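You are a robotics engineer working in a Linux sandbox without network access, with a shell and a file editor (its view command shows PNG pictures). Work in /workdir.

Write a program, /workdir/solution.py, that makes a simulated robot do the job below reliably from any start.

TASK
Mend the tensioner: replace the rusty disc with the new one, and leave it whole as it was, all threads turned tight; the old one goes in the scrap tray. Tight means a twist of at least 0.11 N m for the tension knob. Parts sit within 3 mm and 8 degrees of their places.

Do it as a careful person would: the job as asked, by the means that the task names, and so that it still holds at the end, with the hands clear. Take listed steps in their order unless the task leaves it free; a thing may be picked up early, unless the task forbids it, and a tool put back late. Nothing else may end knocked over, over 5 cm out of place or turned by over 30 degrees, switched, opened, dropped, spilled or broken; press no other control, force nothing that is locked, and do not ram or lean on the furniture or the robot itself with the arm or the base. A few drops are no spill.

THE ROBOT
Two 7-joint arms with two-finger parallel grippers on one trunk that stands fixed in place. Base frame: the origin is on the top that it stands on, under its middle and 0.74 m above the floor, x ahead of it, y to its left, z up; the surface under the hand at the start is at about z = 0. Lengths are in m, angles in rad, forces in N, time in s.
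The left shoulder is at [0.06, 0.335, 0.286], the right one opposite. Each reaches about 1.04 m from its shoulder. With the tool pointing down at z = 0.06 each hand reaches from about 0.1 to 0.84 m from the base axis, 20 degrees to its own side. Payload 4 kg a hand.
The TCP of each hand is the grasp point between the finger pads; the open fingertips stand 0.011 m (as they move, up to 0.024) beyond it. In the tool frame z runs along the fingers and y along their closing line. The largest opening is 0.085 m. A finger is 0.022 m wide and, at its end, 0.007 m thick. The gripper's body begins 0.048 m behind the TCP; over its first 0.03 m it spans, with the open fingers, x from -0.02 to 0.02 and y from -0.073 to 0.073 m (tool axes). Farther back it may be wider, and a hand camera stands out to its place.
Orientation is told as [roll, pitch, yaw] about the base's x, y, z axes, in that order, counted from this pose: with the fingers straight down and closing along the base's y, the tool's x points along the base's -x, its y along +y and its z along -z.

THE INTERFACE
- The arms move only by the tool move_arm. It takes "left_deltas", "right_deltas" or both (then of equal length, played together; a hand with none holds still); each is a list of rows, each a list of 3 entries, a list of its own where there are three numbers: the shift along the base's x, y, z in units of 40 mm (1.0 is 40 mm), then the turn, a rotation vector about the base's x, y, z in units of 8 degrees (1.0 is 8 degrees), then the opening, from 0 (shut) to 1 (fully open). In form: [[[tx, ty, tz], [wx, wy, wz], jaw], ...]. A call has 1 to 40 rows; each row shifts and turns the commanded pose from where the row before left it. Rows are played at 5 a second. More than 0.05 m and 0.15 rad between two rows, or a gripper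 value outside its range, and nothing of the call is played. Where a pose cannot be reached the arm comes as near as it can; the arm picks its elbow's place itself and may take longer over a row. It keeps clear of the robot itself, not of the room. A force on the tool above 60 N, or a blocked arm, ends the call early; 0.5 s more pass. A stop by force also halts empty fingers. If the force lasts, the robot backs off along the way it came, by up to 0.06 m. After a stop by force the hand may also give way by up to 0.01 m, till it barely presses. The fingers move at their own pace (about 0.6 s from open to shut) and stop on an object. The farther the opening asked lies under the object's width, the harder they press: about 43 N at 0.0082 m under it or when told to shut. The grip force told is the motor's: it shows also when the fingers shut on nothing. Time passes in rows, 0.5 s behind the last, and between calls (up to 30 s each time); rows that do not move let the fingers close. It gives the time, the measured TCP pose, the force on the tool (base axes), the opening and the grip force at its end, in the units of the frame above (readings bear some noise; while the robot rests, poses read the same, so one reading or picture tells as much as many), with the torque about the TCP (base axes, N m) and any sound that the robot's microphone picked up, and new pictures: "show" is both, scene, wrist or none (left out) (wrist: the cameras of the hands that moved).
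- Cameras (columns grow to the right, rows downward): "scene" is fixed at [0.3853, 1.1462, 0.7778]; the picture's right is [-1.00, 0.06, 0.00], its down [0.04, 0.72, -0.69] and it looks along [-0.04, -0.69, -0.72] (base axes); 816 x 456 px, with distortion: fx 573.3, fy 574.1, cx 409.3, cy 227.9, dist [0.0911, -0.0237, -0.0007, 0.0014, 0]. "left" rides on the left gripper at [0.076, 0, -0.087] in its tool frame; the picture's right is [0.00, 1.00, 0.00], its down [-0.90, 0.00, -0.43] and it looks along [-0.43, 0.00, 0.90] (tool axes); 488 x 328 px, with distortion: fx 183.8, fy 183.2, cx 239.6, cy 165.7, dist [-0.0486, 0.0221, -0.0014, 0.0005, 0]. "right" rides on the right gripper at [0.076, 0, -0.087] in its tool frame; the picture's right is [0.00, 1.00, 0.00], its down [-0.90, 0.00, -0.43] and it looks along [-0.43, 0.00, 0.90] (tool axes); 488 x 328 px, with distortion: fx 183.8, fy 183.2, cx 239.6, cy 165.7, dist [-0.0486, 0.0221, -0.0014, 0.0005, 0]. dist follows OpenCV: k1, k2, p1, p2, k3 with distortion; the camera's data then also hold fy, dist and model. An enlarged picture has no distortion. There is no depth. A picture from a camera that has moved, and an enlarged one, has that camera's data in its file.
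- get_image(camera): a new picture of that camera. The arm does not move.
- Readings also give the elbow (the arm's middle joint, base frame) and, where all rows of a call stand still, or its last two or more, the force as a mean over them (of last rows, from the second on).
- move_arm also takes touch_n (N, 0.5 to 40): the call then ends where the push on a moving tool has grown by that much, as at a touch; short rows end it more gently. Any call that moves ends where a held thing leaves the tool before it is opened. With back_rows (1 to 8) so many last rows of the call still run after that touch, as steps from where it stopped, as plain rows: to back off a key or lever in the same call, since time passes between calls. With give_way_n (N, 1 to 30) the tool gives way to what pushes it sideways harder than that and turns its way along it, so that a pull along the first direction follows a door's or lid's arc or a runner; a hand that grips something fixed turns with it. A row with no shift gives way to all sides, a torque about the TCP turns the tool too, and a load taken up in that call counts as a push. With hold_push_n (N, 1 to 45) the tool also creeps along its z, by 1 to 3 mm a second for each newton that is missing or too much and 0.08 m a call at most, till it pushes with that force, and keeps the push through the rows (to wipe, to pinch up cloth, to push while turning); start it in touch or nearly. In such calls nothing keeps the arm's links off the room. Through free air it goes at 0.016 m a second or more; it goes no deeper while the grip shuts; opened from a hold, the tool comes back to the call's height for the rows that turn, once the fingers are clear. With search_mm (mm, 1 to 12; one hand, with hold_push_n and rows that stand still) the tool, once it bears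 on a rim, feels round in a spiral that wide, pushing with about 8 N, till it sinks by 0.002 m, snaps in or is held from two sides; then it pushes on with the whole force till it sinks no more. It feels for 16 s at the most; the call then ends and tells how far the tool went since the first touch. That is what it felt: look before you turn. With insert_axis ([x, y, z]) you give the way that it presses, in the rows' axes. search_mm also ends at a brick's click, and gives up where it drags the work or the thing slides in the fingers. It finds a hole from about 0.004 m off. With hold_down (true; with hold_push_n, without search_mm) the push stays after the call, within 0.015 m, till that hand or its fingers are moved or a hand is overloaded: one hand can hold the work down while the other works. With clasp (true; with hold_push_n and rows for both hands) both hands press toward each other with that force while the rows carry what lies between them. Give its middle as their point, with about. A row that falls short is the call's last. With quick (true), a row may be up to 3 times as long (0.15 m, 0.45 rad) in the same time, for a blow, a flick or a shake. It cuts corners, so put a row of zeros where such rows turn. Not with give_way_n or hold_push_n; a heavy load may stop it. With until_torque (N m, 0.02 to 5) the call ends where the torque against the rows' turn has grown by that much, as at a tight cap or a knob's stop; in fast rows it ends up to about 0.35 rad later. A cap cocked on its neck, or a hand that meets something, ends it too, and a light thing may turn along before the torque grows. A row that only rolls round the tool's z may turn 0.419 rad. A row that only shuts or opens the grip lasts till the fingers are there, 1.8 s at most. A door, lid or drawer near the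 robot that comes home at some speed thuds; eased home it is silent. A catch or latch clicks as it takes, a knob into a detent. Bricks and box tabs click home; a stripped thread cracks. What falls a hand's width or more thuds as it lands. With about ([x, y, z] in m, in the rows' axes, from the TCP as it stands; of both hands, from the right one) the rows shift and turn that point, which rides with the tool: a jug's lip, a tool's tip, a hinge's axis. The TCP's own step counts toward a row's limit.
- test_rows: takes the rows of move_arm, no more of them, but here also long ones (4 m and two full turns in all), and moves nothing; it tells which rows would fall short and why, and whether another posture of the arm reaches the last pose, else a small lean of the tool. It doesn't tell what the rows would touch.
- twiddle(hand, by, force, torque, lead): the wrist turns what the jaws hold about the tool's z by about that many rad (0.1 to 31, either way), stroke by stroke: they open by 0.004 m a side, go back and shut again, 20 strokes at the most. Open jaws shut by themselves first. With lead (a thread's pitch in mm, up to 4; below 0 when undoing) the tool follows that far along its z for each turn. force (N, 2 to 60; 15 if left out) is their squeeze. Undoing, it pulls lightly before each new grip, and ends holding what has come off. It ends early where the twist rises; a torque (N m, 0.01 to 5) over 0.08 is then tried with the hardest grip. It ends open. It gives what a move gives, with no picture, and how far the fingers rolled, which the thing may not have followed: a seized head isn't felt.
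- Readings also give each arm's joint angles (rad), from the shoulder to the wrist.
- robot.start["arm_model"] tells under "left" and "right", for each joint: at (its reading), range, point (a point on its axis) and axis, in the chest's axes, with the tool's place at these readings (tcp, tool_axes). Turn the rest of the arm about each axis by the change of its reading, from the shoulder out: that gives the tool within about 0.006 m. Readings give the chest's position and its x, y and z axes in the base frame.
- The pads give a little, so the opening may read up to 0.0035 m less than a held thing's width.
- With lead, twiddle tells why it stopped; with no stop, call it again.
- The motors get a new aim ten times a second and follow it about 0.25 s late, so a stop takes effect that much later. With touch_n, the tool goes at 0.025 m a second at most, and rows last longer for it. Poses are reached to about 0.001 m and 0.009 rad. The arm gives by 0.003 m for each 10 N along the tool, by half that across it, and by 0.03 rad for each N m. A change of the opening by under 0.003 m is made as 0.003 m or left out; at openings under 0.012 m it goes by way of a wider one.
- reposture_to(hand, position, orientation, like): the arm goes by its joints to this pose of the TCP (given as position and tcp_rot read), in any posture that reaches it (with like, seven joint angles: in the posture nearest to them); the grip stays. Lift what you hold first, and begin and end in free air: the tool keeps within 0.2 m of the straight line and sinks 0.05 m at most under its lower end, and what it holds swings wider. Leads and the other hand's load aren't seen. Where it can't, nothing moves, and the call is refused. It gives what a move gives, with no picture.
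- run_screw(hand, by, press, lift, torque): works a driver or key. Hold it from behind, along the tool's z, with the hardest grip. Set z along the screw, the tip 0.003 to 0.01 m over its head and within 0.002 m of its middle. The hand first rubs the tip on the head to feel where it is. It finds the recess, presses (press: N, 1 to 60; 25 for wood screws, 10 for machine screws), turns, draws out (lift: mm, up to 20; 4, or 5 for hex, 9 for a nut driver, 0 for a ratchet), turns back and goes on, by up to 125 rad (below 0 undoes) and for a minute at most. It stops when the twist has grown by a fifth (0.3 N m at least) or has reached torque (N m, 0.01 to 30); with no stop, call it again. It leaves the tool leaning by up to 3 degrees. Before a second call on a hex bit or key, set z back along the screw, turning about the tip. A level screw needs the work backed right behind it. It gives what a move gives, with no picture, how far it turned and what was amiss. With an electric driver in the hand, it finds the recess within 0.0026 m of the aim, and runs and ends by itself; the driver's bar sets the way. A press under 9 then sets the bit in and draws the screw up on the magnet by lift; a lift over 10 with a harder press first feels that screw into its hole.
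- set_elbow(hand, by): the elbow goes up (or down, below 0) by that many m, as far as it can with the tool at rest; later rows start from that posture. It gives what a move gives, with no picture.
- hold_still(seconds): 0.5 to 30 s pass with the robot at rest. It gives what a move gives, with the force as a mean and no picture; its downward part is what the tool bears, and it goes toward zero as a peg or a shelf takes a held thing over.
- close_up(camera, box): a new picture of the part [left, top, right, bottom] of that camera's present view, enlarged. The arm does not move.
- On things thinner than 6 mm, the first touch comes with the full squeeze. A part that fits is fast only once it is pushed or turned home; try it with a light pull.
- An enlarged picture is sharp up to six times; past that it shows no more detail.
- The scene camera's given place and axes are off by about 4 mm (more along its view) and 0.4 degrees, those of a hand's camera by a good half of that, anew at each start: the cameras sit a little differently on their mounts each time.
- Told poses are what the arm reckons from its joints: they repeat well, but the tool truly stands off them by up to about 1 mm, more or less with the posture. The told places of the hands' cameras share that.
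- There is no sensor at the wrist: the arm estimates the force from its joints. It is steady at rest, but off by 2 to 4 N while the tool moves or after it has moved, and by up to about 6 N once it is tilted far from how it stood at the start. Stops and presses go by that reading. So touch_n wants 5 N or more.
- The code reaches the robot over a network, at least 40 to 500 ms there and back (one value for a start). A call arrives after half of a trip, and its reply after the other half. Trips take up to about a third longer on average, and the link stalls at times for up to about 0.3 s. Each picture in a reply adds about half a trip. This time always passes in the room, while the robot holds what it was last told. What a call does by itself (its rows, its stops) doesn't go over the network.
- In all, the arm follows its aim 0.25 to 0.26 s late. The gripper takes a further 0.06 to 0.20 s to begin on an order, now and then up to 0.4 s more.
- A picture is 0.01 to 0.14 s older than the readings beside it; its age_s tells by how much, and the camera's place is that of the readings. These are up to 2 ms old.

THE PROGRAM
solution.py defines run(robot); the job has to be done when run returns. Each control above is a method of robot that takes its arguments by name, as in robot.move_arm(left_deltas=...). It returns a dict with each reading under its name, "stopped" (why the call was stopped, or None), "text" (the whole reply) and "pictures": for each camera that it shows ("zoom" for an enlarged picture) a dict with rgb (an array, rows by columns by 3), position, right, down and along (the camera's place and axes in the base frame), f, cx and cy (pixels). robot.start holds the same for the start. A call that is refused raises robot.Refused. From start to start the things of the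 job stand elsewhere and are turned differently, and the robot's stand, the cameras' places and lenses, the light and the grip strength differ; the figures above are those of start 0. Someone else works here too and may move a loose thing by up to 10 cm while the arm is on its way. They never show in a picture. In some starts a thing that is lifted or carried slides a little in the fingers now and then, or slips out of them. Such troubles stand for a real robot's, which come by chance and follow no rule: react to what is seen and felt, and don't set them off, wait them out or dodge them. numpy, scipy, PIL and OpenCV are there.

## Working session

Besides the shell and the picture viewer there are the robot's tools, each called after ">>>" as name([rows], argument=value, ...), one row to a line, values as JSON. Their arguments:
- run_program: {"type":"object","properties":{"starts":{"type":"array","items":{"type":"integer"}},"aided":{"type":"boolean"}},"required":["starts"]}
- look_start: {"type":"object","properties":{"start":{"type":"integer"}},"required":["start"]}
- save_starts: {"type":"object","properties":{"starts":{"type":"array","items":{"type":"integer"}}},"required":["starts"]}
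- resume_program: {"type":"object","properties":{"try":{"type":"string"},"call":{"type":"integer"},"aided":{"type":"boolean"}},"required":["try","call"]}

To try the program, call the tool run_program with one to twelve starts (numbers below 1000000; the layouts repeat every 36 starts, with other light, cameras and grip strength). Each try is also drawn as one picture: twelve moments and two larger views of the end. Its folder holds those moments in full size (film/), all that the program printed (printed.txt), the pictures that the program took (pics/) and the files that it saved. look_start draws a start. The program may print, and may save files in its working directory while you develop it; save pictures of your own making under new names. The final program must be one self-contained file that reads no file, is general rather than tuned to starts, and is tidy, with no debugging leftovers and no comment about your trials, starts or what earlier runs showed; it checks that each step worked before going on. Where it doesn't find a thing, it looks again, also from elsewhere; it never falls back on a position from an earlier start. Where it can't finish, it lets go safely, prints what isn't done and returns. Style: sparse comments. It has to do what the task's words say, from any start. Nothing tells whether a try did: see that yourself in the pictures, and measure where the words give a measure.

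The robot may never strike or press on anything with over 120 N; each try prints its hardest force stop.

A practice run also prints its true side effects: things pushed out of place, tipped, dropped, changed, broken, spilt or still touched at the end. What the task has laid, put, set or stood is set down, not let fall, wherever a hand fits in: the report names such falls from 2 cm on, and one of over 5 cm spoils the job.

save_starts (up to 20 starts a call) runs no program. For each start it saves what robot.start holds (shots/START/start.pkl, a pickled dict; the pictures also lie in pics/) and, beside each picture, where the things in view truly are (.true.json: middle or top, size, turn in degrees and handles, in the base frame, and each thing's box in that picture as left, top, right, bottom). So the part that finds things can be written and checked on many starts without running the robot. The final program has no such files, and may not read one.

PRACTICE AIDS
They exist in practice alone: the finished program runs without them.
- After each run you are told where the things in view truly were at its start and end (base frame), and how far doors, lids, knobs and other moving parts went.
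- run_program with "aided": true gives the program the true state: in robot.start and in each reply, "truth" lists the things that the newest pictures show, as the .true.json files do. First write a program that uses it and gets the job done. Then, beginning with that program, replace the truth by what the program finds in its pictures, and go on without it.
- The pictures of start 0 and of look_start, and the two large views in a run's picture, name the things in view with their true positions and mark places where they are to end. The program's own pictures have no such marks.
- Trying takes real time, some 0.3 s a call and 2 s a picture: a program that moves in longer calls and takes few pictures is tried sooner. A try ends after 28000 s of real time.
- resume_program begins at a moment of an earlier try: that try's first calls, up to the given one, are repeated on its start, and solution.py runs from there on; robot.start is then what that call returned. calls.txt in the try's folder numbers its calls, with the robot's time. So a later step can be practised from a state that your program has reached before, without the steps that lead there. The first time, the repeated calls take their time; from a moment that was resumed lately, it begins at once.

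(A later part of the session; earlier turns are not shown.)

```bash
cd /workdir && cat dev/p3_scene.py dev/p4_hand.py
```

```text
# Heights over the table top, and sizes
BOARD_TOP = 0.009
TRAY_FLOOR, TRAY_RIM = 0.013, 0.031
PEG_SHOULDER, PLATE_TOP = 0.021, 0.025
POST_TIP, KNOB_TOP_Z = 0.080, 0.086
SEATS = {"stand": 0.0378, "disc": 0.041, "collar": 0.047, "spring": 0.055, "knob": 0.070}
BOARD_SIZE, PLATE_SIZE, TRAY_SIZE = (0.48, 0.24), (0.15, 0.076), (0.098, 0.078)
POST_SPACING, POST_OFFSET = 0.080, 0.008
SEEN = 0.3


@dataclass
class Box:
    """A level rectangle."""

    centre: np.ndarray
    angle: float
    size: tuple

    @property
    def axes(self):
        return np.array([heading(self.angle), heading(self.angle + np.pi / 2)])

    def outside(self, points):
        """Distance from the edge, negative inside."""
        d = np.abs((points - self.centre) @ self.axes.T) - np.array(self.size) / 2
        return np.linalg.norm(np.maximum(d, 0), axis=-1) + np.minimum(d.max(-1), 0)

    def edge(self, margin=0.0, count=16, span=1.0):
        half = np.array(self.size) / 2 + margin
        s = np.linspace(-span, span, count)[:, None]
        return joined([(self.centre + side * half[1 - i] * self.axes[1 - i] + s * half[i] * self.axes[i],
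                        np.tile(self.axes[i], (count, 1))) for i in (0, 1) for side in (-1, 1)])

    def grid(self, step, margin=0.0):
        u, v = np.meshgrid(*[np.arange(-s / 2 - margin, s / 2 + margin, step) for s in self.size])
        return self.centre + np.stack([u, v], -1) @ self.axes


def raised(points, z):
    points = np.array(points, float)
    points[..., 2] = z
    return points


def colour_map(view, colour, points):
    return np.nan_to_num(colour(view.sample(points)))


def find_board(view, region):
    """The largest blue patch in the region, as a box around what shows of it."""
    step = 3 * MM
    grid = region.grid(step)
    mask = ndimage.binary_opening(colour_map(view, blueness, grid) > 0.5, iterations=2)
    labels, count = ndimage.label(mask)
    if not count:
        return None
    patch = labels == 1 + np.bincount(labels.ravel())[1:].argmax()
    if patch.sum() * step ** 2 < 0.01:
        return None
    middle, size, degrees = cv2.minAreaRect(grid[patch][:, :2].astype(np.float32))
    angle = np.radians(degrees) + (np.pi / 2 if size[1] > size[0] else 0)
    return Box(at(middle, BOARD_TOP), angle, (max(size), min(size)))


def white_balance(view, board):
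    """Channel gains that give the board its usual blue."""
    rgb = view.sample(board.grid(4 * MM, -0.01)).reshape(-1, 3)
    rgb = rgb[(np.nan_to_num(blueness(rgb)) > 0.5) & (rgb.sum(1) > 90)]
    if len(rgb) < 100:
        return np.ones(3)
    rg, gb = np.median(ratios(rgb), axis=1)
    return np.exp(np.clip([-0.16 - rg, 0.0, gb + 0.17], -0.15, 0.15))


def raised_knobs(view, shape, region):
    """Poses of whatever shows this knob's colour at the height of a knob on its post."""
    step = 1.5 * MM
    grid = raised(region.grid(step), KNOB_TOP_Z - 0.005)
    labels, count = ndimage.label(colour_map(view, shape.colour, grid) > 0.4)
    blobs = [grid[labels == i + 1] for i in range(count)]
    return [slide_fit(view, shape, at(b.mean(0), KNOB_TOP_Z - 0.008), reach=8 * MM)
            for b in blobs if len(b) * step ** 2 > 150 * MM ** 2]


def find_knobs(view, region):
    """Both knobs on their posts, or None."""
    reds, greens = (raised_knobs(view, shape, region) for shape in (RED_KNOB, GREEN_KNOB))
    pairs = [(a, b) for a in reds for b in greens
             if abs(gap(a.centre, b.centre) - POST_SPACING) < 0.01]
    if not pairs:
        return None
    return dict(zip((RED_KNOB, GREEN_KNOB), max(pairs, key=lambda p: p[0].score + p[1].score)))


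def seat(shape, post):
    return at(post, SEATS[shape.kind] + shape.height / 2 * MM)


def find_post_beside(view, other_post):
    """The likeliest place of one post, given the other."""
    places = [other_post + POST_SPACING * heading(a) for a in np.radians(np.arange(0, 360, 6))]
    return max((slide_fit(view, shape, seat(shape, place), reach=4 * MM)
                for shape in (DISC_RIM, STAND) for place in places), key=lambda p: p.score)


def plate_under(red, green):
    angle = np.arctan2(*(red - green)[1::-1])
    return Box(at((red + green) / 2 + POST_OFFSET * heading(angle + np.pi / 2), PLATE_TOP),
               angle, PLATE_SIZE)


def rim_rust(view, post):
    """The share of rust colour on the rim of the disc that sits on a post."""
    rim = ring(at(post, SEATS["disc"] + 0.006), UP, 16 * MM, view.eye, 1)[0]
    return float(colour_map(view, rustiness, rim[None]).mean())


def find_tray(view, region, plate):
    step = 3 * MM
    grid = raised(region.grid(step), TRAY_RIM)
    grey = colour_map(view, greyness, grid) * (plate.outside(grid) > 0)
    spots = grid[(ndimage.uniform_filter(grey, 15) > 0.6) & (plate.outside(grid) > 0.03)]
    if not len(spots):
        return None

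    def best(centres, angles, blur):
        tried = []
        for angle in angles:
            rim = Box(centres[0], angle, TRAY_SIZE).edge(span=0.8)
            support = edge_support(view, shades, blur, *rim, centres - centres[0])
            tried.append((support.max(), Box(centres[support.argmax()], angle, TRAY_SIZE)))
        return max(tried, key=lambda t: t[0])

    _, tray = best(spots, np.radians(np.arange(0, 180, 4)), 2 * MM)
    support, tray = best(tray.centre + lattice(4 * MM, MM).reshape(-1, 3),
                         tray.angle + np.radians(np.arange(-4, 5)), 1.2 * MM)
    return tray if support > 0.25 else None


def colour_share(view, shape, pose):
    """How much of the part's outline is filled with its own colour."""
    points = shape.outline(pose.centre, pose.axis, view.eye)[0]
    inner = pose.centre + 0.8 * (points - pose.centre)
    return float(colour_map(view, shape.colour, inner[None]).mean())


def looks_like(views, shape, pose):
    """Whether the outline fits and holds the part's colour and, for the spring, its coils."""
    dbg('colour', [colour_share(v, shape, pose) for v in views])  # DBG
    if max(colour_share(v, shape, pose) for v in views) < 0.35:
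        return False
    if shape is not SPRING:
        return pose.score > SEEN
    coils = [edge_support(v, shades, 0.25 * MM, *joined([
        ring(pose.centre + d * MM * pose.axis, pose.axis, 6.6 * MM, v.eye, 1, 24)
        for d in np.arange(-6, 6.1, 0.5)]))[0] for v in views]
    dbg('coils', coils)  # DBG
    return min(coils) > 0.08 and pose.score + np.mean(coils) > 1.4 * SEEN


def shows_hole(view, shape, pose):
    """Whether the face to which the axis points has a dark middle."""
    face = pose.centre + shape.height / 2 * MM * pose.axis
    light = view.sample(np.array([ring(face, pose.axis, r * MM, view.eye)[0]
                                  for r in (0.5, 1.5, 2.5, 3.5, 6, 7, 8)])).max(-1)
    return np.percentile(light[:4], 5) < 0.7 * np.median(light[4:])


def tilted(degrees, count):
    """Axes that lean this far, all round."""
    return [turned(np.radians(degrees) * heading(a)) @ UP for a in np.arange(count) * 2 * np.pi / count]


def resting_axes(shape):
    return [UP, -UP] if shape.kind == "disc" else [UP] + tilted(90, 24)[:12]


def resting_fit(views, shape, guess, levels):
    """The pose of a part that rests on one of these levels or leans on something."""
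    def support(pose):
        return np.mean([edge_support(v, shape.channel, 0.5 * MM,
                                     *shape.outline(pose.centre, pose.axis, v.eye)) for v in views])

    def likeliest(axes):
        return sorted((slide_fit(views[0], shape, at(guess, level + shape.extent(axis)), axis, 12 * MM)
                       for level in levels for axis in axes), key=support)[-3:]

    resting = max((free_fit(views, shape, pose, [UP] if abs(pose.axis[2]) < 0.5 else [], lift=False)
                   for pose in likeliest(resting_axes(shape))), key=lambda p: p.score)
    starts = [resting]
    if resting.score < 1.3 * SEEN:
        starts += likeliest([axis for tilt in (25, 50, 130, 155) for axis in tilted(tilt, 12)])
    leaning = max((free_fit(views, shape, pose, np.linalg.svd(pose.axis[None])[2][1:])
                   for pose in starts), key=lambda p: p.score)
    dbg('resting', resting, 'leaning', leaning)  # DBG
    leans = (abs(leaning.axis @ resting.axis) < np.cos(np.radians(6))
             and leaning.centre[2] > min(levels) + shape.extent(leaning.axis) - 3 * MM)
    return leaning if leans and leaning.score > resting.score + 0.05 else resting


def find_loose(view, shape, region, floor, allowed, count=4):
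    """Likely poses of a loose part in the region, best first."""
    step = max(0.8 * MM, 1.2 / view.pixels_per_m(region.centre))
    grid = region.grid(step)
    grid[..., 2] = floor(grid)
    tint = ndimage.uniform_filter(colour_map(view, shape.colour, grid + shape.height / 2 * MM * UP),
                                  int(1.2 * shape.radius * MM / step) + 1)
    keep = (tint > 0.3) & allowed(grid)
    edges = np.minimum(edginess(view, step, grid), 1)
    inner, outer = (int(k * (shape.radius + 3) * MM / step) for k in (2.3, 3.6))
    clutter = (ndimage.uniform_filter(edges, outer) * outer ** 2
               - ndimage.uniform_filter(edges, inner) * inner ** 2) / (outer ** 2 - inner ** 2)
    spots, bonus = grid[keep], (0.3 * tint - 0.4 * clutter)[keep]
    if not len(spots):
        return []
    axes = resting_axes(shape) + tilted(50, 8) * (shape.kind == "disc")
    ways = [(axis, shape.extent(axis)) for axis in axes]
    cells = np.unique(np.floor(spots[:, :2] / 0.03), axis=0, return_inverse=True)[1].ravel()
    scores = np.zeros((len(ways), len(spots)))
    for cell in range(cells.max() + 1):
        members = cells == cell
        middle = spots[members].mean(0)
        for row, (axis, rise) in zip(scores, ways):
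            points, tangents = shape.outline(middle + rise * UP, axis, view.eye)
            # Edges are asked for both ways, or any long rim would pass for a toppled part.
            along = np.abs(tangents @ heading(np.arctan2(axis[1], axis[0]))) > 0.7
            row[members] = np.minimum(*(edge_support(view, shape.channel, step, points[k], tangents[k],
                                                     spots[members] - middle) for k in (along, ~along)))
    merit = scores.max(0) + bonus
    poses = []
    while len(poses) < count and merit.max() > 0.2:
        i = merit.argmax()
        axis, rise = ways[scores[:, i].argmax()]
        poses.append(Pose(spots[i] + rise * UP, axis, float(scores[:, i].max())))
        merit[np.linalg.norm(spots - spots[i], axis=1) < 0.02] = 0
    return poses


TOOL_DOWN = np.diag([-1.0, 1.0, -1.0])
FULL_OPENING = 0.085
FINGER_HALF_WIDTH, FINGER_THICKNESS = 0.011, 0.0075
CAMERA_AHEAD = -0.076
UPPER_ARM, FOREARM, WRIST_TO_TCP, NEAREST_WRIST, WRIST_BEND = 0.421, 0.315, 0.31, 0.255, 1.95


class Trouble(Exception):
    """A step went wrong and may be tried again."""


class GiveUp(Exception):
    """The job cannot go on."""


def tip_reach(opening):
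    """How far the fingertips stand beyond the TCP."""
    return float(np.interp(opening, [0.012, 0.022, 0.034, 0.05, 0.068, 0.085],
                           [0.024, 0.0237, 0.0228, 0.0205, 0.0165, 0.0106]))


def tool_axes(yaw, lean=np.zeros(3)):
    return turned(lean) @ turned(yaw * UP) @ TOOL_DOWN


def pitched(yaw, angle):
    """Tool axes with the wrist leaning away from the camera's side."""
    return tool_axes(yaw, angle * heading(yaw + np.pi / 2))


def facing(axis):
    """The yaw that puts the camera on the side to which the axis points."""
    return float(np.arctan2(-axis[1], -axis[0]))


def lean_to(axis):
    """The rotation vector that takes the vertical to this axis."""
    pivot = np.cross(UP, axis)
    size = np.linalg.norm(pivot)
    return pivot * np.arctan2(size, axis[2]) / size if size > 1e-9 else np.zeros(3)


def yaw_and_lean(axes):
    lean = lean_to(-axes[:, 2])
    level = turned(-lean) @ axes @ TOOL_DOWN
    return float(np.arctan2(level[1, 0], level[0, 0])), lean


def hand_clearance(position, axes, opening, points):
    """The least distance between the hand and a cloud of points."""
    local = (points - position) @ axes
    local[:, 1] = np.abs(local[:, 1])
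    tip, half = tip_reach(opening), opening / 2
    blocks = np.array([
        [-0.011, half, tip - 0.04, 0.011, half + FINGER_THICKNESS, tip],
        [-0.011, half, tip - 0.04, 0.011, half + 0.014, tip - 0.014],
        [-0.020, half, tip - 0.08, 0.020, half + 0.025, tip - 0.036],
        [-0.020, 0.0, -0.20, 0.020, min(0.073, half + 0.048), tip - 0.06],
        [-0.045, 0.0, -0.20, 0.045, 0.05, -0.06],
        [0.045, 0.0, -0.20, 0.105, 0.03, -0.07]])
    beyond = np.maximum(blocks[:, None, :3] - local, local - blocks[:, None, 3:])
    return float((np.linalg.norm(np.maximum(beyond, 0), axis=-1)
                  + np.minimum(beyond.max(-1), 0)).min())


class Hand:
    """The left arm and its camera."""

    def __init__(self, robot):
        self.robot = robot
        self.reply = robot.start
        self.aim, self.aim_axes = self.position, self.axes
        self.opening = min(self.width, FULL_OPENING)
        self.shoulder = (np.array(robot.start["chest position"])
                         + np.array(robot.start["arm_model"]["left"]["point"][1]))
        self.mount, self.gains = np.zeros(6), np.ones(3)
        self.lens = View(robot.start["pictures"]["left"])
        self.lens_place = (self.lens.eye - self.position) @ self.axes
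        self.lens_axes = self.axes.T @ self.lens.axes

    @property
    def position(self):
        return np.array(self.reply["left_position"])

    @property
    def axes(self):
        return Rotation.from_euler("xyz", self.reply["left_tcp_rot"]).as_matrix() @ TOOL_DOWN

    @property
    def yaw(self):
        return yaw_and_lean(self.aim_axes)[0]

    @property
    def width(self):
        return self.reply["left_grip_width"]

    def bearing(self, point):
        return float(np.arctan2(*(point - self.shoulder)[1::-1]))

    def wrist_roll(self, position, yaw):
        """The last joint's angle that a pose would take, and the turn that leads there."""
        roll = self.reply["left_joint angles"][6]
        roll += wrapped(self.bearing(position) - self.bearing(self.aim))
        target = wrapped(roll - wrapped(yaw - self.yaw))
        return target, roll - target

    def can_reach(self, position, axes):
        """Whether elbow and wrist can bend as far as the pose needs, with the elbow up."""
        wrist = position - WRIST_TO_TCP * axes[:, 2] - self.shoulder
        span = np.linalg.norm(wrist)
        if not NEAREST_WRIST <= span < UPPER_ARM + FOREARM - 0.015:
            return False
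        dip = np.arccos((span ** 2 + FOREARM ** 2 - UPPER_ARM ** 2) / (2 * span * FOREARM))
        forearm = turned(dip * unit(np.cross(UP, wrist))) @ unit(wrist)
        return forearm @ axes[:, 2] > np.cos(WRIST_BEND)

    def lean_to_reach(self, position):
        """The least lean, inward near the shoulder and outward far from it, that reaches a place."""
        pivot = heading(self.bearing(position) + np.pi / 2)
        leans = (np.radians(degrees) * pivot for degrees in sorted(range(-39, 40), key=abs))
        return next((lean for lean in leans if self.can_reach(position, tool_axes(0.0, lean))), 0 * pivot)

    def move(self, position=None, axes=None, opening=None, step=0.03, rest=0, **options):
        """A straight move; returns whether it ran to its end."""
        position = self.aim if position is None else np.array(position, float)
        axes = self.aim_axes if axes is None else axes
        if opening is not None:
            self.opening = float(np.clip(opening, 0, FULL_OPENING))
        (yaw0, lean0), (yaw1, lean1) = yaw_and_lean(self.aim_axes), yaw_and_lean(axes)
        turn = wrapped(yaw1 - yaw0)
        if abs(turn) > 0.3:
            turn = self.wrist_roll(position, yaw1)[1]
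        shift = position - self.aim
        count = int(max(1, np.ceil(np.linalg.norm(shift) / step),
                        np.ceil((abs(turn) + np.linalg.norm(lean1 - lean0)) / 0.14)))
        path = [(self.aim + s * shift, tool_axes(yaw0 + s * turn, lean0 + s * (lean1 - lean0)))
                for s in np.linspace(0, 1, count + 1)]
        path += path[-1:] * rest
        return all(self.play(path[i:i + 41], options) for i in range(0, len(path) - 1, 40))

    def play(self, path, options):
        rows = [[((b[0] - a[0]) / 0.04).tolist(),
                 (Rotation.from_matrix(b[1] @ a[1].T).as_rotvec() / np.radians(8)).tolist(),
                 self.opening / FULL_OPENING] for a, b in zip(path, path[1:])]
        self.reply = self.robot.move_arm(left_deltas=rows, **options)
        aim, axes = path[-1]
        shift = aim - path[0][0]
        if self.reply["stopped"] and np.linalg.norm(shift) > 1e-6:
            aim = aim + unit(shift) * ((self.position - aim) @ unit(shift))
        # The arm settles a little off its aim each time, so the readings only trim it.
        slip = self.position - aim
        twist = Rotation.from_matrix(self.axes @ axes.T).as_rotvec()
        reached = np.linalg.norm(slip) < 3 * MM and np.linalg.norm(twist) < 0.03
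        trust = 0.3 if reached else 1.0
        self.aim, self.aim_axes = aim + trust * slip, turned(trust * twist) @ axes
        dbg_move(self, path, options)  # DBG
        return reached and not self.reply["stopped"]

    def twiddle(self, **options):
        """Turns the knob between the jaws; returns why it stopped and how far it rolled."""
        self.reply = self.robot.twiddle(hand="left", **options)
        self.aim, self.aim_axes = self.position, self.axes
        self.opening = min(self.width, FULL_OPENING)
        dbg('twiddle', options, self.position * 1000, self.width, self.reply.get("fingers rolled"), self.reply["stopped"], [l for l in self.reply["text"].split("\n") if not l.startswith(("left", "right", "chest", "time", "stopped", "head"))])  # DBG
        return self.reply["stopped"] or "", abs(self.reply.get("fingers rolled", 0.0))

    def settle(self):
        self.reply = self.robot.hold_still(seconds=0.5)

    def picture(self):
        self.settle()
        reply = self.robot.get_image(camera="left")
        dbg_picture(self, reply)  # DBG
        return View(reply["pictures"]["left"], self.mount, self.gains)

    def look(self, points, margin):
        """An enlarged picture that holds the points with a margin around them."""
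        self.settle()
        self.lens.eye = self.position + self.axes @ self.lens_place
        self.lens.axes = self.axes @ self.lens_axes
        points = np.reshape(points, (-1, 3))
        uv = self.lens.project(points)
        pad = margin * np.array([[self.lens.pixels_per_m(p)] for p in points])
        frame = np.array(self.lens.rgb.shape[1::-1], float)
        low, high = np.clip((uv - pad).min(0), 0, frame), np.clip((uv + pad).max(0), 0, frame)
        size = frame * np.clip(((high - low) / frame).max(), 1 / 6, 1)
        corner = np.clip((low + high - size) / 2, 0, frame - size)
        box = [int(round(v)) for v in (*corner, *(corner + size))]
        reply = self.robot.close_up(camera="left", box=box)
        dbg_picture(self, reply)  # DBG
        return View(reply["pictures"]["zoom"], self.mount, self.gains)
```

```bash
cd /workdir && head -c 29000 dev/p5_job.py
```

```text
TRAVEL_Z, OVERVIEW_Z = 0.128, 0.30
JAW_PLAY, LEAST_PLAY, SQUEEZE, LONGEST_SLIDE = 0.012, 0.006, 0.009, 0.015
THREAD_PITCH, THREAD_LENGTH, TIGHT_TORQUE = 1.0, 0.006, 0.28
TOPPLED, PUT_LEAN, PICK_LEANS = np.radians(30), np.radians(65), np.radians([35, 20, 0])


@dataclass
class Approach:
    """A way to hold the hand with its fingertips at a place; merit counts like mm of room."""

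    axes: np.ndarray
    tips: np.ndarray
    merit: float = 0.0

    def resembles(self, other):
        return gap(self.tips, other.tips) < 0.01 and np.trace(self.axes.T @ other.axes) > 2.85


def columns(points):
    """Fills the room under each point, down to the board."""
    points = np.reshape(points, (-1, 3))
    return np.vstack([raised(points, BOARD_TOP + s * (points[:, 2] - BOARD_TOP))
                      for s in np.linspace(0.1, 1, 8)])


def hoop(centre, radius, z):
    return np.array([at(centre, z) + radius * heading(a) for a in np.arange(16) * np.pi / 8])


class Job:
    def __init__(self, robot):
        self.robot = robot
        self.hand = Hand(robot)
        self.board = self.plate = self.tray = self.peg = None
        self.knob = self.other_knob = self.post = self.other_post = None
        self.lying = {}
        self.held = self.in_hand = None
        self.failed_grips = []

    # Getting about

    @property
    def usual_yaw(self):
        """Across the board, with the camera on the side away from the leaflet."""
        angle = self.board.angle
        if np.cos(angle - self.hand.bearing(self.board.centre)) < 0:
            angle += np.pi
        return wrapped(angle - np.pi / 2)

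    def go(self, position=None, axes=None, **options):
        if self.held:
            options.setdefault("step", 0.018)
        done = self.hand.move(position, axes, **options)
        if self.held and self.hand.width < self.held.width - 0.6 * SQUEEZE:
            under = self.hand.position + self.hand.axes @ self.in_hand.centre
            self.lying[self.held] = Pose(at(under, self.floor(under) + self.held.extent(UP)), UP)
            self.let_go()
            raise Trouble("it slipped out of the fingers")
        return done

    def rise(self, z=TRAVEL_Z):
        if self.hand.aim[2] < z - 0.004:
            self.go(at(self.hand.aim, z), step=0.015)

    def travel(self, position, axes, opening=None):
        """Up, then straight to a place at or over the travelling height."""
        self.rise()
        for _ in range(3):
            if self.go(position, axes, opening=opening):
                return
        raise Trouble("a place could not be reached")

    def feel_down(self, z, step, touch_n):
        """Sinks to a height or until a second stop confirms a contact; returns the height."""
        for _ in range(6):
            before = self.hand.position[2]
            if self.go(at(self.hand.aim, z), step=step, touch_n=touch_n):
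                break
            if before - self.hand.position[2] < 0.5 * MM:
                break
            step = min(step, 2 * MM)
        return self.hand.position[2]

    def obstacles(self, without=None):
        parts = [self.plate.edge(count=24)[0], self.plate.grid(0.012).reshape(-1, 3),
                 self.tray.edge(count=20)[0], hoop(self.other_post, 0.016, KNOB_TOP_Z)]
        if without is None or without in self.lying:
            parts += [hoop(self.post, 0.016, SEATS["spring"]), hoop(self.post, 0.007, POST_TIP)]
        if without is not NEW_DISC or gap(self.lying[NEW_DISC].centre, self.peg) > 0.015:
            parts.append(hoop(self.peg, 0.008, PEG_SHOULDER + 0.01))
        parts += [hoop(p.centre, np.hypot(s.radius, s.height / 2 * np.sin(p.tilt)) * MM,
                       p.centre[2] + s.extent(p.axis))
                  for s, p in self.lying.items() if s is not without]
        return columns(np.vstack(parts))

    def clearest(self, options, shape, points):
        """The best of these approaches to a part, and the room that it leaves."""
        def rated(option):
            position = option.tips - tip_reach(shape.width) * option.axes[:, 2]
            room = min(hand_clearance(position + rise * UP, option.axes, shape.width + LEAST_PLAY, points)
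                       for rise in (0.0, 0.02))
            roll = self.hand.wrist_roll(position, yaw_and_lean(option.axes)[0])[0]
            if abs(roll) > 2.85 or not all(self.hand.can_reach(p, option.axes)
                                           for p in (position, at(position, TRAVEL_Z))):
                room = min(room, 0.0) - 0.02
            return min(room / MM, 11) + option.merit, option, room

        return max(map(rated, options), key=lambda r: r[0])[1:]

    def all_round(self, tips, axis=UP):
        return [Approach(tool_axes(self.usual_yaw + a, lean_to(axis)), tips, -abs(a))
                for a in np.radians(np.arange(-180, 180, 10))]

    # Finding things

    def find_the_board(self):
        region = Box(at(self.hand.shoulder + [0.35, 0.15, 0], BOARD_TOP), 0.0, (1.1, 1.1))
        seen = [find_board(View(self.robot.start["pictures"][c]), region) for c in ("left", "scene")]
        places = [b.centre for b in sorted(filter(None, seen), key=lambda b: -np.prod(b.size))]
        places += [self.hand.shoulder + 0.4 * heading(a) for a in (0.6, 1.1)]
        for place in places:
            for _ in range(3):
                self.travel(at(place, OVERVIEW_Z), tool_axes(self.hand.bearing(place) - 1.2))
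                view = self.hand.picture()
                board = find_board(view, region)
                if board is None:
                    break
                place = board.centre
                if np.abs(np.array(board.size) - BOARD_SIZE).max() < 0.04:
                    self.board = Box(board.centre, board.angle, BOARD_SIZE)
                    self.hand.gains = white_balance(view, board)
                    return
        raise GiveUp("the repair board was not found")

    def hover(self, point, ahead=0.0, aside=0.0, z=TRAVEL_Z):
        """Goes to look at a point, but not out over the board's edge on the leaflet's side."""
        forward = heading(self.usual_yaw)
        ahead = min(ahead, BOARD_SIZE[1] / 2 - (point - self.board.centre) @ forward)
        place = at(point + ahead * forward + aside * np.cross(UP, forward), z)
        self.travel(place, tool_axes(self.usual_yaw, self.hand.lean_to_reach(place)),
                    None if self.held else 0.055)

    def overviews(self, near=None):
        """Pictures, each with the region that it shows, from other places and ever wider."""
        if near is not None:
            self.hover(near, 0.03, z=TRAVEL_Z + 0.02)
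            region = Box(at(near, BOARD_TOP), self.board.angle, (0.18, 0.14))
            yield self.hand.look(region.edge()[0], 0.01), region
        for ahead, aside, margin in ((0, 0, 0.025), (0.03, 0.07, 0.06), (-0.03, -0.04, 0.14)):
            self.hover(self.board.centre, ahead, aside, OVERVIEW_Z)
            region = Box(self.board.centre, self.board.angle,
                         tuple(np.array(BOARD_SIZE) + 0.05 + 2 * margin))
            yield self.hand.look(self.board.edge()[0], margin), region

    def floor(self, points):
        z = np.where(self.board.outside(points) < 0, BOARD_TOP, 0.0)
        z = np.where(self.plate.outside(points) < 0, PLATE_TOP, z)
        return np.where(self.tray.outside(points) < 0, TRAY_FLOOR, z)

    def from_posts(self, points):
        return np.min([np.linalg.norm((points - p)[..., :2], axis=-1)
                       for p in (self.post, self.other_post)], axis=0)

    def place_posts(self, post, other_post):
        self.post, self.other_post = at(post, 0), at(other_post, 0)
        posts = {self.knob: self.post, self.other_knob: self.other_post}
        self.plate = plate_under(posts[RED_KNOB], posts[GREEN_KNOB])

    def survey(self):
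        for view, region in self.overviews():
            knobs = find_knobs(view, region)
            if knobs is None:
                continue
            rust = {shape: rim_rust(view, pose.centre) for shape, pose in knobs.items()}
            self.other_knob, self.knob = sorted(rust, key=rust.get)
            self.place_posts(knobs[self.knob].centre, knobs[self.other_knob].centre)
            self.tray = find_tray(view, region, self.plate)
            discs = find_loose(view, NEW_DISC, region, lambda p: PEG_SHOULDER,
                               lambda p: self.plate.outside(p) > 0)
            dbg('survey', rust.values(), self.post, self.tray, discs[:1])  # DBG
            if (rust[self.knob] > rust[self.other_knob] + 0.15 and self.tray
                    and discs and discs[0].score > SEEN):
                self.lying[NEW_DISC], self.peg = discs[0], discs[0].centre
                return
        raise GiveUp("the rusty disc, the new disc and the tray were not all found")

    def calibrate(self):
        """Looks at the knob from all round to learn how the camera sits on the hand."""
        centre = seat(self.knob, self.post)
        pictures = []
        for turn, ahead, aside in ((0, 0.04, 0.045), (0, 0.04, -0.045), (-2.2, 0, 0),
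                                   (-1.1, 0, 0), (0.8, 0, 0), (0, 0, 0)):
            yaw = self.usual_yaw + turn
            place = self.post + ahead * heading(yaw) + aside * heading(yaw + np.pi / 2)
            self.travel(at(place, TRAVEL_Z), tool_axes(yaw), 0.05)
            view = self.hand.look(centre, 0.024)
            if slide_fit(view, self.knob, centre, reach=8 * MM).score < SEEN:
                raise Trouble("the knob is not where it was")
            pictures.append(view.picture)
        mount, centre, miss = solve_mount(pictures, self.hand.gains, self.knob, centre)
        dbg('mount', mount * 1000, 'miss', miss * 1000, centre * 1000)  # DBG
        if miss > 0.8 * MM:
            raise Trouble("the views of the knob disagree")
        self.hand.mount = mount
        self.place_posts(centre, self.other_post + centre - self.post)

    def look_at_post(self):
        """Measures where the post stands and returns the picture."""
        overviews = self.overviews()
        while True:
            self.hover(self.post, 0.015)
            view = self.hand.look([seat(STAND, self.post), at(self.post, POST_TIP)], 0.024)
            foot = max((slide_fit(view, s, seat(s, self.post), reach=8 * MM)
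                        for s in (DISC_RIM, STAND)), key=lambda p: p.score)
            tip = slide_fit(view, POST, at(foot.centre, POST_TIP - POST.height / 2 * MM),
                            reach=0.6 * MM)
            dbg_fit('post', view, POST, tip, foot)  # DBG
            if foot.score > SEEN:
                centre = (tip if tip.score > 0.2 else foot).centre
                self.place_posts(centre, self.other_post + centre - self.post)
                return view
            self.find_the_posts(overviews)

    def find_the_posts(self, overviews):
        for view, region in overviews:
            for other in sorted(raised_knobs(view, self.other_knob, region), key=lambda p: -p.score):
                post = find_post_beside(view, other.centre)
                dbg('posts', other, post)  # DBG
                if min(other.score, post.score) > 0.8 * SEEN:
                    return self.place_posts(post.centre, other.centre)
        raise GiveUp("the tensioner was not found")

    def on_post(self, shape):
        """The part's pose if it sits on the post; the knob may stand higher on its thread."""
        view = self.look_at_post()
        centre = seat(shape, self.post)
        if shape is self.knob:
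            lifts = np.arange(-3, 12, 0.25)[:, None] * MM * UP
            outline = shape.outline(centre, UP, view.eye)
            centre = centre + lifts[edge_support(view, shape.channel, 0.8 * MM, *outline, lifts).argmax()]
        pose = slide_fit(view, shape, centre, reach=1.2 * MM)
        share = colour_share(view, shape, pose)
        dbg_fit('seated', view, shape, pose, share)  # DBG
        if pose.score < SEEN or share < 0.3:
            return None
        self.lying.pop(shape, None)
        return pose

    def inspect(self, shape, guess):
        """A loose part's pose from two close views, or None if it isn't there."""
        def unblocked(offset):
            eye = turned(self.usual_yaw * UP) @ [offset[0] + CAMERA_AHEAD, offset[1], 0]
            sight = guess.centre + np.linspace(0.1, 0.45, 8)[:, None] * eye
            return min(self.from_posts(sight).min(), 0.017 + shape.radius * MM)

        views = []
        for offset in ((0.055, 0), max(((-0.03, 0), (0.055, 0.09), (0.055, -0.09)), key=unblocked)):
            self.hover(guess.centre, *offset)
            views.append(self.hand.look(guess.centre, shape.radius * MM + 0.018))
        levels = set(self.floor(hoop(guess.centre, max(0.006, 0.7 * shape.radius * MM), 0)))
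        if shape is NEW_DISC and gap(guess.centre, self.peg) < 0.015:
            levels = {PEG_SHOULDER}
        pose = resting_fit(views, shape, guess.centre, levels)
        dbg_fit('inspect', views[0], shape, pose, looks_like(views, shape, pose))  # DBG
        dbg_fit('inspect', views[1], shape, pose)  # DBG
        return pose if looks_like(views, shape, pose) and self.from_posts(pose.centre) > 0.008 else None

    def candidates(self, shape):
        last = self.lying.pop(shape, None)
        if last:
            yield last
        for view, region in self.overviews(last and last.centre):
            guesses = find_loose(view, shape, region, self.floor, lambda p: self.from_posts(p) > 0.012)
            dbg('guesses', view.picture.get('n'), shape.name, guesses)  # DBG
            yield from guesses

    def locate(self, shape):
        """Finds a loose part: where it was last seen, else anywhere on the bench."""
        for guess in self.candidates(shape):
            pose = self.inspect(shape, guess)
            if pose:
                self.lying[shape] = pose
                return pose
        raise Trouble(f"the {shape.name} was not found")

    def look_at_tray(self):
        """Measures where the tray stands and returns the picture."""
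        overviews = self.overviews()
        for _ in range(5):
            self.hover(self.tray.centre, z=TRAVEL_Z + 0.03)
            view = self.hand.look(self.tray.edge()[0], 0.02)
            tray = find_tray(view, Box(self.tray.centre, 0.0, (0.1, 0.1)), self.plate)
            dbg('tray', tray)  # DBG
            if tray and gap(tray.centre, self.tray.centre) < 0.015:
                self.tray = tray
                return view
            tray = tray or next(filter(None, (find_tray(*o, self.plate) for o in overviews)), None)
            if tray is None:
                break
            self.tray = tray
        raise GiveUp("the scrap tray was not found")

    def in_tray(self):
        view = self.look_at_tray()
        inside = Box(at(self.tray.centre, TRAY_FLOOR), self.tray.angle, TRAY_SIZE)
        poses = find_loose(view, RUSTY_DISC, inside, self.floor, lambda p: inside.outside(p) < -0.01)
        dbg('in tray', poses[:1])  # DBG
        return bool(poses) and poses[0].score > SEEN

    # Picking up

    def grasp(self, shape, pose, options):
        """Closes on a part, by an approach that has not failed here before."""
        fresh = [o for o in options if not any(map(o.resembles, self.failed_grips))]
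        approach, room = self.clearest(fresh or options, shape, self.obstacles(shape))
        self.failed_grips.append(approach)
        opening = shape.width + np.clip(LEAST_PLAY + 2 * (room - 2 * MM), LEAST_PLAY, JAW_PLAY)
        goal = approach.tips - tip_reach(shape.width) * approach.axes[:, 2]
        dbg('grasp', shape.name, 'room', room * 1000, 'opening', opening * 1000, 'fresh', len(fresh))  # DBG
        self.travel(at(goal, TRAVEL_Z), approach.axes, opening)
        near = goal[2] + 2 * shape.extent(pose.axis) + 0.006
        if near < TRAVEL_Z and self.feel_down(near, 0.005, 10) > near + 3 * MM:
            raise Trouble("the way to it is blocked")
        again = self.refit(shape, pose, 4 * MM)
        if again.score < 0.8 * SEEN:
            raise Trouble("it is no longer seen there")
        goal += again.centre - pose.centre
        self.go(at(goal, self.hand.aim[2] - 2 * MM))
        if self.feel_down(goal[2], 0.003, 8) > goal[2] + 2 * MM:
            raise Trouble("the fingers did not get down around it")
        self.go(opening=shape.width - SQUEEZE, rest=1)
        if abs(self.hand.width - shape.width) > 3 * MM:
            self.go(opening=opening, rest=1)
            raise Trouble("the grip missed it")
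        self.failed_grips.clear()
        self.take_hold(shape, self.refit(shape, again, 2.5 * MM))

    def refit(self, shape, pose, reach):
        view = self.hand.look(pose.centre, shape.radius * MM + 0.008)
        pose = slide_fit(view, shape, pose.centre, pose.axis, reach)
        dbg_fit('near', view, shape, pose)  # DBG
        return pose

    def take_hold(self, shape, pose):
        self.held = shape
        self.in_hand = Pose((pose.centre - self.hand.position) @ self.hand.axes,
                            pose.axis @ self.hand.axes)
        self.lying.pop(shape, None)

    def let_go(self, play=JAW_PLAY):
        width, self.held = self.held.width, None
        self.go(opening=width + play, rest=1)

    def lift_off_post(self):
        for _ in range(3):
            if self.go(at(self.hand.aim, TRAVEL_Z), step=0.004, touch_n=10):
                return
            self.go(self.hand.aim - 2 * MM * UP)
        self.let_go()
        raise Trouble("it sticks on the post")

    def take_upright(self, shape, pose, past):
        """Grips along the part's axis, with the fingertips this many mm past its underside."""
        tips = pose.centre - (shape.height / 2 + past) * MM * pose.axis
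        self.grasp(shape, pose, self.all_round(tips, pose.axis))

    def take_toppled(self, shape, pose):
        """Grips with the hand leaning toward the part's top, so that leaning back stands it up."""
        either_end = shape not in (self.knob, NEW_DISC)
        ways = [(facing(pose.axis), 8), (facing(-pose.axis), 8 * either_end)]
        if pose.tilt > np.pi - TOPPLED:
            ways = [(yaw, 0) for yaw in np.radians(np.arange(0, 360, 10))]
        options = []
        for lean in PICK_LEANS:
            # A corner of each fingertip goes down to just over the part's lowest point.
            drop, sin, cos = shape.extent(pose.axis) - 0.5 * MM, np.sin(lean), np.cos(lean)
            past = np.clip((drop - FINGER_HALF_WIDTH * sin) / cos, MM, 5 * MM)
            aside = min(0.0, (drop - past * cos) / max(sin, 1e-6) - FINGER_HALF_WIDTH)
            for yaw, merit in ways:
                axes = pitched(yaw, -lean)
                options.append(Approach(axes, pose.centre + axes @ [aside, 0, past],
                                        merit + 10 * lean - abs(wrapped(yaw - self.usual_yaw))))
        self.grasp(shape, pose, options)
        if either_end and self.in_hand.axis @ [1, 0, -1] < 0:
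            self.in_hand.axis = -self.in_hand.axis

    def which_way_up(self, pose):
        """The knob's pose with the axis toward its closed top."""
        yaw = self.usual_yaw if pose.tilt < TOPPLED else facing(pose.axis)
        place = at(pose.centre - 0.05 * heading(yaw), TRAVEL_Z)
        self.travel(place, tool_axes(yaw, self.hand.lean_to_reach(place)))
        view = self.hand.look(pose.centre, 0.025)
        dbg_fit('way up', view, self.knob, pose, shows_hole(view, self.knob, pose))  # DBG
        return Pose(pose.centre, -pose.axis, pose.score) if shows_hole(view, self.knob, pose) else pose

    def pick_up(self, shape):
        pose = self.locate(shape)
        if shape is not NEW_DISC and pose.axis[2] < 0:
            pose.axis = -pose.axis
        if shape is self.knob:
            pose = self.which_way_up(pose)
        if pose.tilt < TOPPLED:
            on_peg = pose.centre[2] - shape.extent(pose.axis) > self.floor(pose.centre) + 6 * MM
            self.take_upright(shape, pose, 0.5 if on_peg else -1.5)
            self.go(self.hand.aim + 0.015 * pose.axis, step=0.004)
        else:
            self.take_toppled(shape, pose)
        self.rise()

    def fetch(self, shape):
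        """Gets the part upright into the hand; a toppled one is first stood on the board."""
        for _ in range(5):
            if not self.held:
                self.pick_up(shape)
            if self.in_hand.axis[2] < -0.995:
                return
            self.park(max(np.linspace(0, PUT_LEAN, 14), key=lambda a: pitched(0, a)[2] @ self.in_hand.axis))
        raise Trouble("it does not stand upright")

    # Setting down

    def set_down(self, place, axes, play=JAW_PLAY):
        """Lowers the held part till it touches, which is sooner if it has slid in the fingers."""
        shape, width = self.held, self.held.width
        offset, axis = axes @ self.in_hand.centre, axes @ self.in_hand.axis
        corners = np.array([[x * FINGER_HALF_WIDTH, y * (width / 2 + FINGER_THICKNESS), tip_reach(width)]
                            for x in (-1, 1) for y in (-1, 1)])
        fingers_touch = place[2] - (corners @ axes[2]).min()
        part_touches = max(fingers_touch, place[2] + shape.extent(axis) - offset[2])
        self.travel(at(place - offset, TRAVEL_Z), axes)
        self.feel_down(part_touches + 0.008, 0.005, 10)
        if self.feel_down(fingers_touch - 0.004, 0.001, 6) > part_touches + LONGEST_SLIDE:
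            self.rise()
            raise Trouble("something is in the way")
        self.lying[shape] = Pose(at(self.hand.position + offset, place[2] + shape.extent(axis)), axis)
        self.let_go(play)
        self.go(self.hand.aim - 0.03 * axes[:, 2], step=0.01)

    def parking_places(self):
        spots = self.board.grid(0.008, -0.03).reshape(-1, 3)
        points = self.obstacles()[:, :2]
        room = np.array([np.linalg.norm(points - s[:2], axis=1).min() for s in spots])
        cost = (np.linalg.norm((spots - self.post)[:, :2], axis=1)
                + 8 * np.maximum(0.048 - room, 0)
                + 2 * np.maximum(0.05 + self.board.outside(spots), 0)
                + 8 * np.maximum(0.27 - np.linalg.norm((spots - self.hand.shoulder)[:, :2], axis=1), 0))
        while cost.min() < 1:
            spot = spots[cost.argmin()]
            cost[np.linalg.norm(spots - spot, axis=1) < 0.04] = np.inf
            yield spot

    def park(self, lean=0.0):
        """Sets the held part on a free spot; a leaning wrist has to be out to the side."""
        for spot in self.parking_places():
            tips = spot + 0.004 * UP
            sideways = [Approach(pitched(self.hand.bearing(spot) + a, lean), tips)
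                        for a in np.radians([100, 90, 110, 80, 120])]
            approach, room = self.clearest(sideways if lean else self.all_round(tips),
                                           self.held, self.obstacles())
            if room < 5 * MM:
                continue
            self.travel(at(spot, TRAVEL_Z), tool_axes(yaw_and_lean(approach.axes)[0]))
            view, patch = self.hand.look(spot, 0.035), spot + lattice(0.02, 0.5 * MM)
            dbg('park', spot * 1000, colour_map(view, blueness, patch).mean(), np.mean(edginess(view, 0.6 * MM, patch) > 0.4))  # DBG
            if (colour_map(view, blueness, patch).mean() > 0.4
                    and np.mean(edginess(view, 0.6 * MM, patch) > 0.4) < 0.015):
                return self.set_down(spot, approach.axes)
        raise GiveUp("there is no free place on the board")

    def discard(self):
        self.look_at_tray()
        place = at(self.tray.centre, TRAY_FLOOR)
        axis = turned(self.hand.lean_to_reach(place + tip_reach(self.held.width) * UP)) @ UP
        approach, _ = self.clearest(self.all_round(place + 0.005 * UP, axis), self.held, self.obstacles())
        self.set_down(place, approach.axes, 0.008)

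    def put_on_post(self):
        """Lowers the held part down the post; if it won't go, it is laid aside for a new grip."""
        shape, axes = self.held, tool_axes(self.usual_yaw)
        offset = axes @ self.in_hand.centre
        at_tip = POST_TIP + shape.height / 2 * MM - offset[2]
        at_seat = seat(shape, self.post)[2] - offset[2]
        home = at_tip - 2 * MM if shape is self.knob else at_seat + LONGEST_SLIDE
        for attempt in range(3):
            self.look_at_post()
            self.go(at(self.post - offset, TRAVEL_Z), axes, step=0.008)
            self.feel_down(at_tip + 0.004, 0.004, 8)
            self.go(at(self.post - offset, self.hand.aim[2]))
            if self.feel_down(at_tip - 0.0035, 0.001, 6) < at_tip - 2 * MM:
                self.feel_down(at_seat - 0.003, 0.002, 7)
            dbg('thread', attempt, (self.hand.position - at(self.post - offset, at_seat)) * 1000, (at_tip - at_seat) * 1000)  # DBG
            if self.hand.position[2] < home:
                return self.let_go()
            self.lift_off_post()
        self.park()
        raise Trouble("it does not go onto the post")

    # The thread

    def knob_grip_height(self, centre_z):
        return centre_z + (1.5 - self.knob.height / 2) * MM + tip_reach(self.knob.width)

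    def go_around_knob(self, pose):
        z = self.knob_grip_height(pose.centre[2])
        self.travel(at(self.post, TRAVEL_Z), tool_axes(self.usual_yaw),
                    self.knob.width + JAW_PLAY)
        if self.feel_down(z, 0.004, 8) > z + 3 * MM:
            raise Trouble("the fingers did not get down around the knob")

    def turn_knob(self, pose, way, **options):
        """Turns the knob on and on, keeping the hand level with it; yields each stop and roll."""
        self.go_around_knob(pose)
        z, lowest = pose.centre[2], seat(self.knob, self.post)[2]
        for _ in range(6):
            stop, rolled = self.hand.twiddle(by=31 * way, lead=THREAD_PITCH * way, **options)
            z = np.clip(z - way * rolled / (2 * np.pi) * THREAD_PITCH * MM, lowest, lowest + THREAD_LENGTH)
            yield stop, rolled
            if abs(self.hand.position[2] - self.knob_grip_height(z)) > 2 * MM:
                self.go(at(self.hand.aim, self.knob_grip_height(z)), step=0.003, touch_n=8)

    def unscrew(self, pose):
        if not any("come off" in stop for stop, _ in self.turn_knob(pose, -1, force=40)):
            raise Trouble("the knob does not come off")
        self.hand.opening = self.knob.width - SQUEEZE
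        self.take_hold(self.knob, Pose(self.hand.position - self.knob_grip_height(0) * UP, UP))
        self.lift_off_post()

    def screw_down(self, pose):
        """The knob counts as tight once a second try at the full torque no longer moves it."""
        was_firm = False
        for stop, rolled in self.turn_knob(pose, 1, force=25, torque=TIGHT_TORQUE):
            if was_firm and "torque" in stop and rolled < 0.3:
                return
            was_firm = "torque" in stop
        raise Trouble("the knob does not get tight")

    # The steps

    def prepare(self):
        self.survey()
        self.calibrate()

    def take_off(self, shape):
        """Leaves the part in the hand, unless it has fallen off the post already."""
        if not self.held:
            pose = self.on_post(shape)
            if pose is None:
                self.locate(shape)
            elif shape is self.knob:
                self.unscrew(pose)
            else:
                self.take_upright(shape, pose, 0.5 if shape.kind == "disc" else -1.8)
                self.lift_off_post()

    def lay_aside(self, shape):
        self.take_off(shape)
        if not self.held and gap(self.lying[shape].centre, self.post) < 0.045:
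            self.fetch(shape)
        if self.held:
            self.park()

    def scrap(self):
        self.take_off(RUSTY_DISC)
        if not self.held and self.tray.outside(self.lying[RUSTY_DISC].centre) > -0.012:
            self.pick_up(RUSTY_DISC)
        if self.held:
            self.discard()
        if not self.in_tray():
            raise Trouble("it is not in the tray")

    def put_on(self, shape):
        if not self.held:
            pose = self.on_post(shape)
            if pose:
                return pose
        self.fetch(shape)
        self.put_on_post()
        pose = self.on_post(shape)
        if pose is None:
            raise Trouble("it is not in its place")
        return pose

    def tighten(self):
        self.screw_down(self.put_on(self.knob))
        pose = self.on_post(self.knob)
        if pose is None:
            raise Trouble("it is not in its place")
        if pose.centre[2] > seat(self.knob, self.post)[2] + 3 * MM:
            self.unscrew(pose)
            self.park()
            raise Trouble("it jammed before it was down")

    def steps(self):
        return [("finding the parts", self.prepare),
                ("taking off the knob", lambda: self.lay_aside(self.knob)),
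                ("taking off the spring", lambda: self.lay_aside(SPRING)),
                ("taking off the collar", lambda: self.lay_aside(COLLAR))
```

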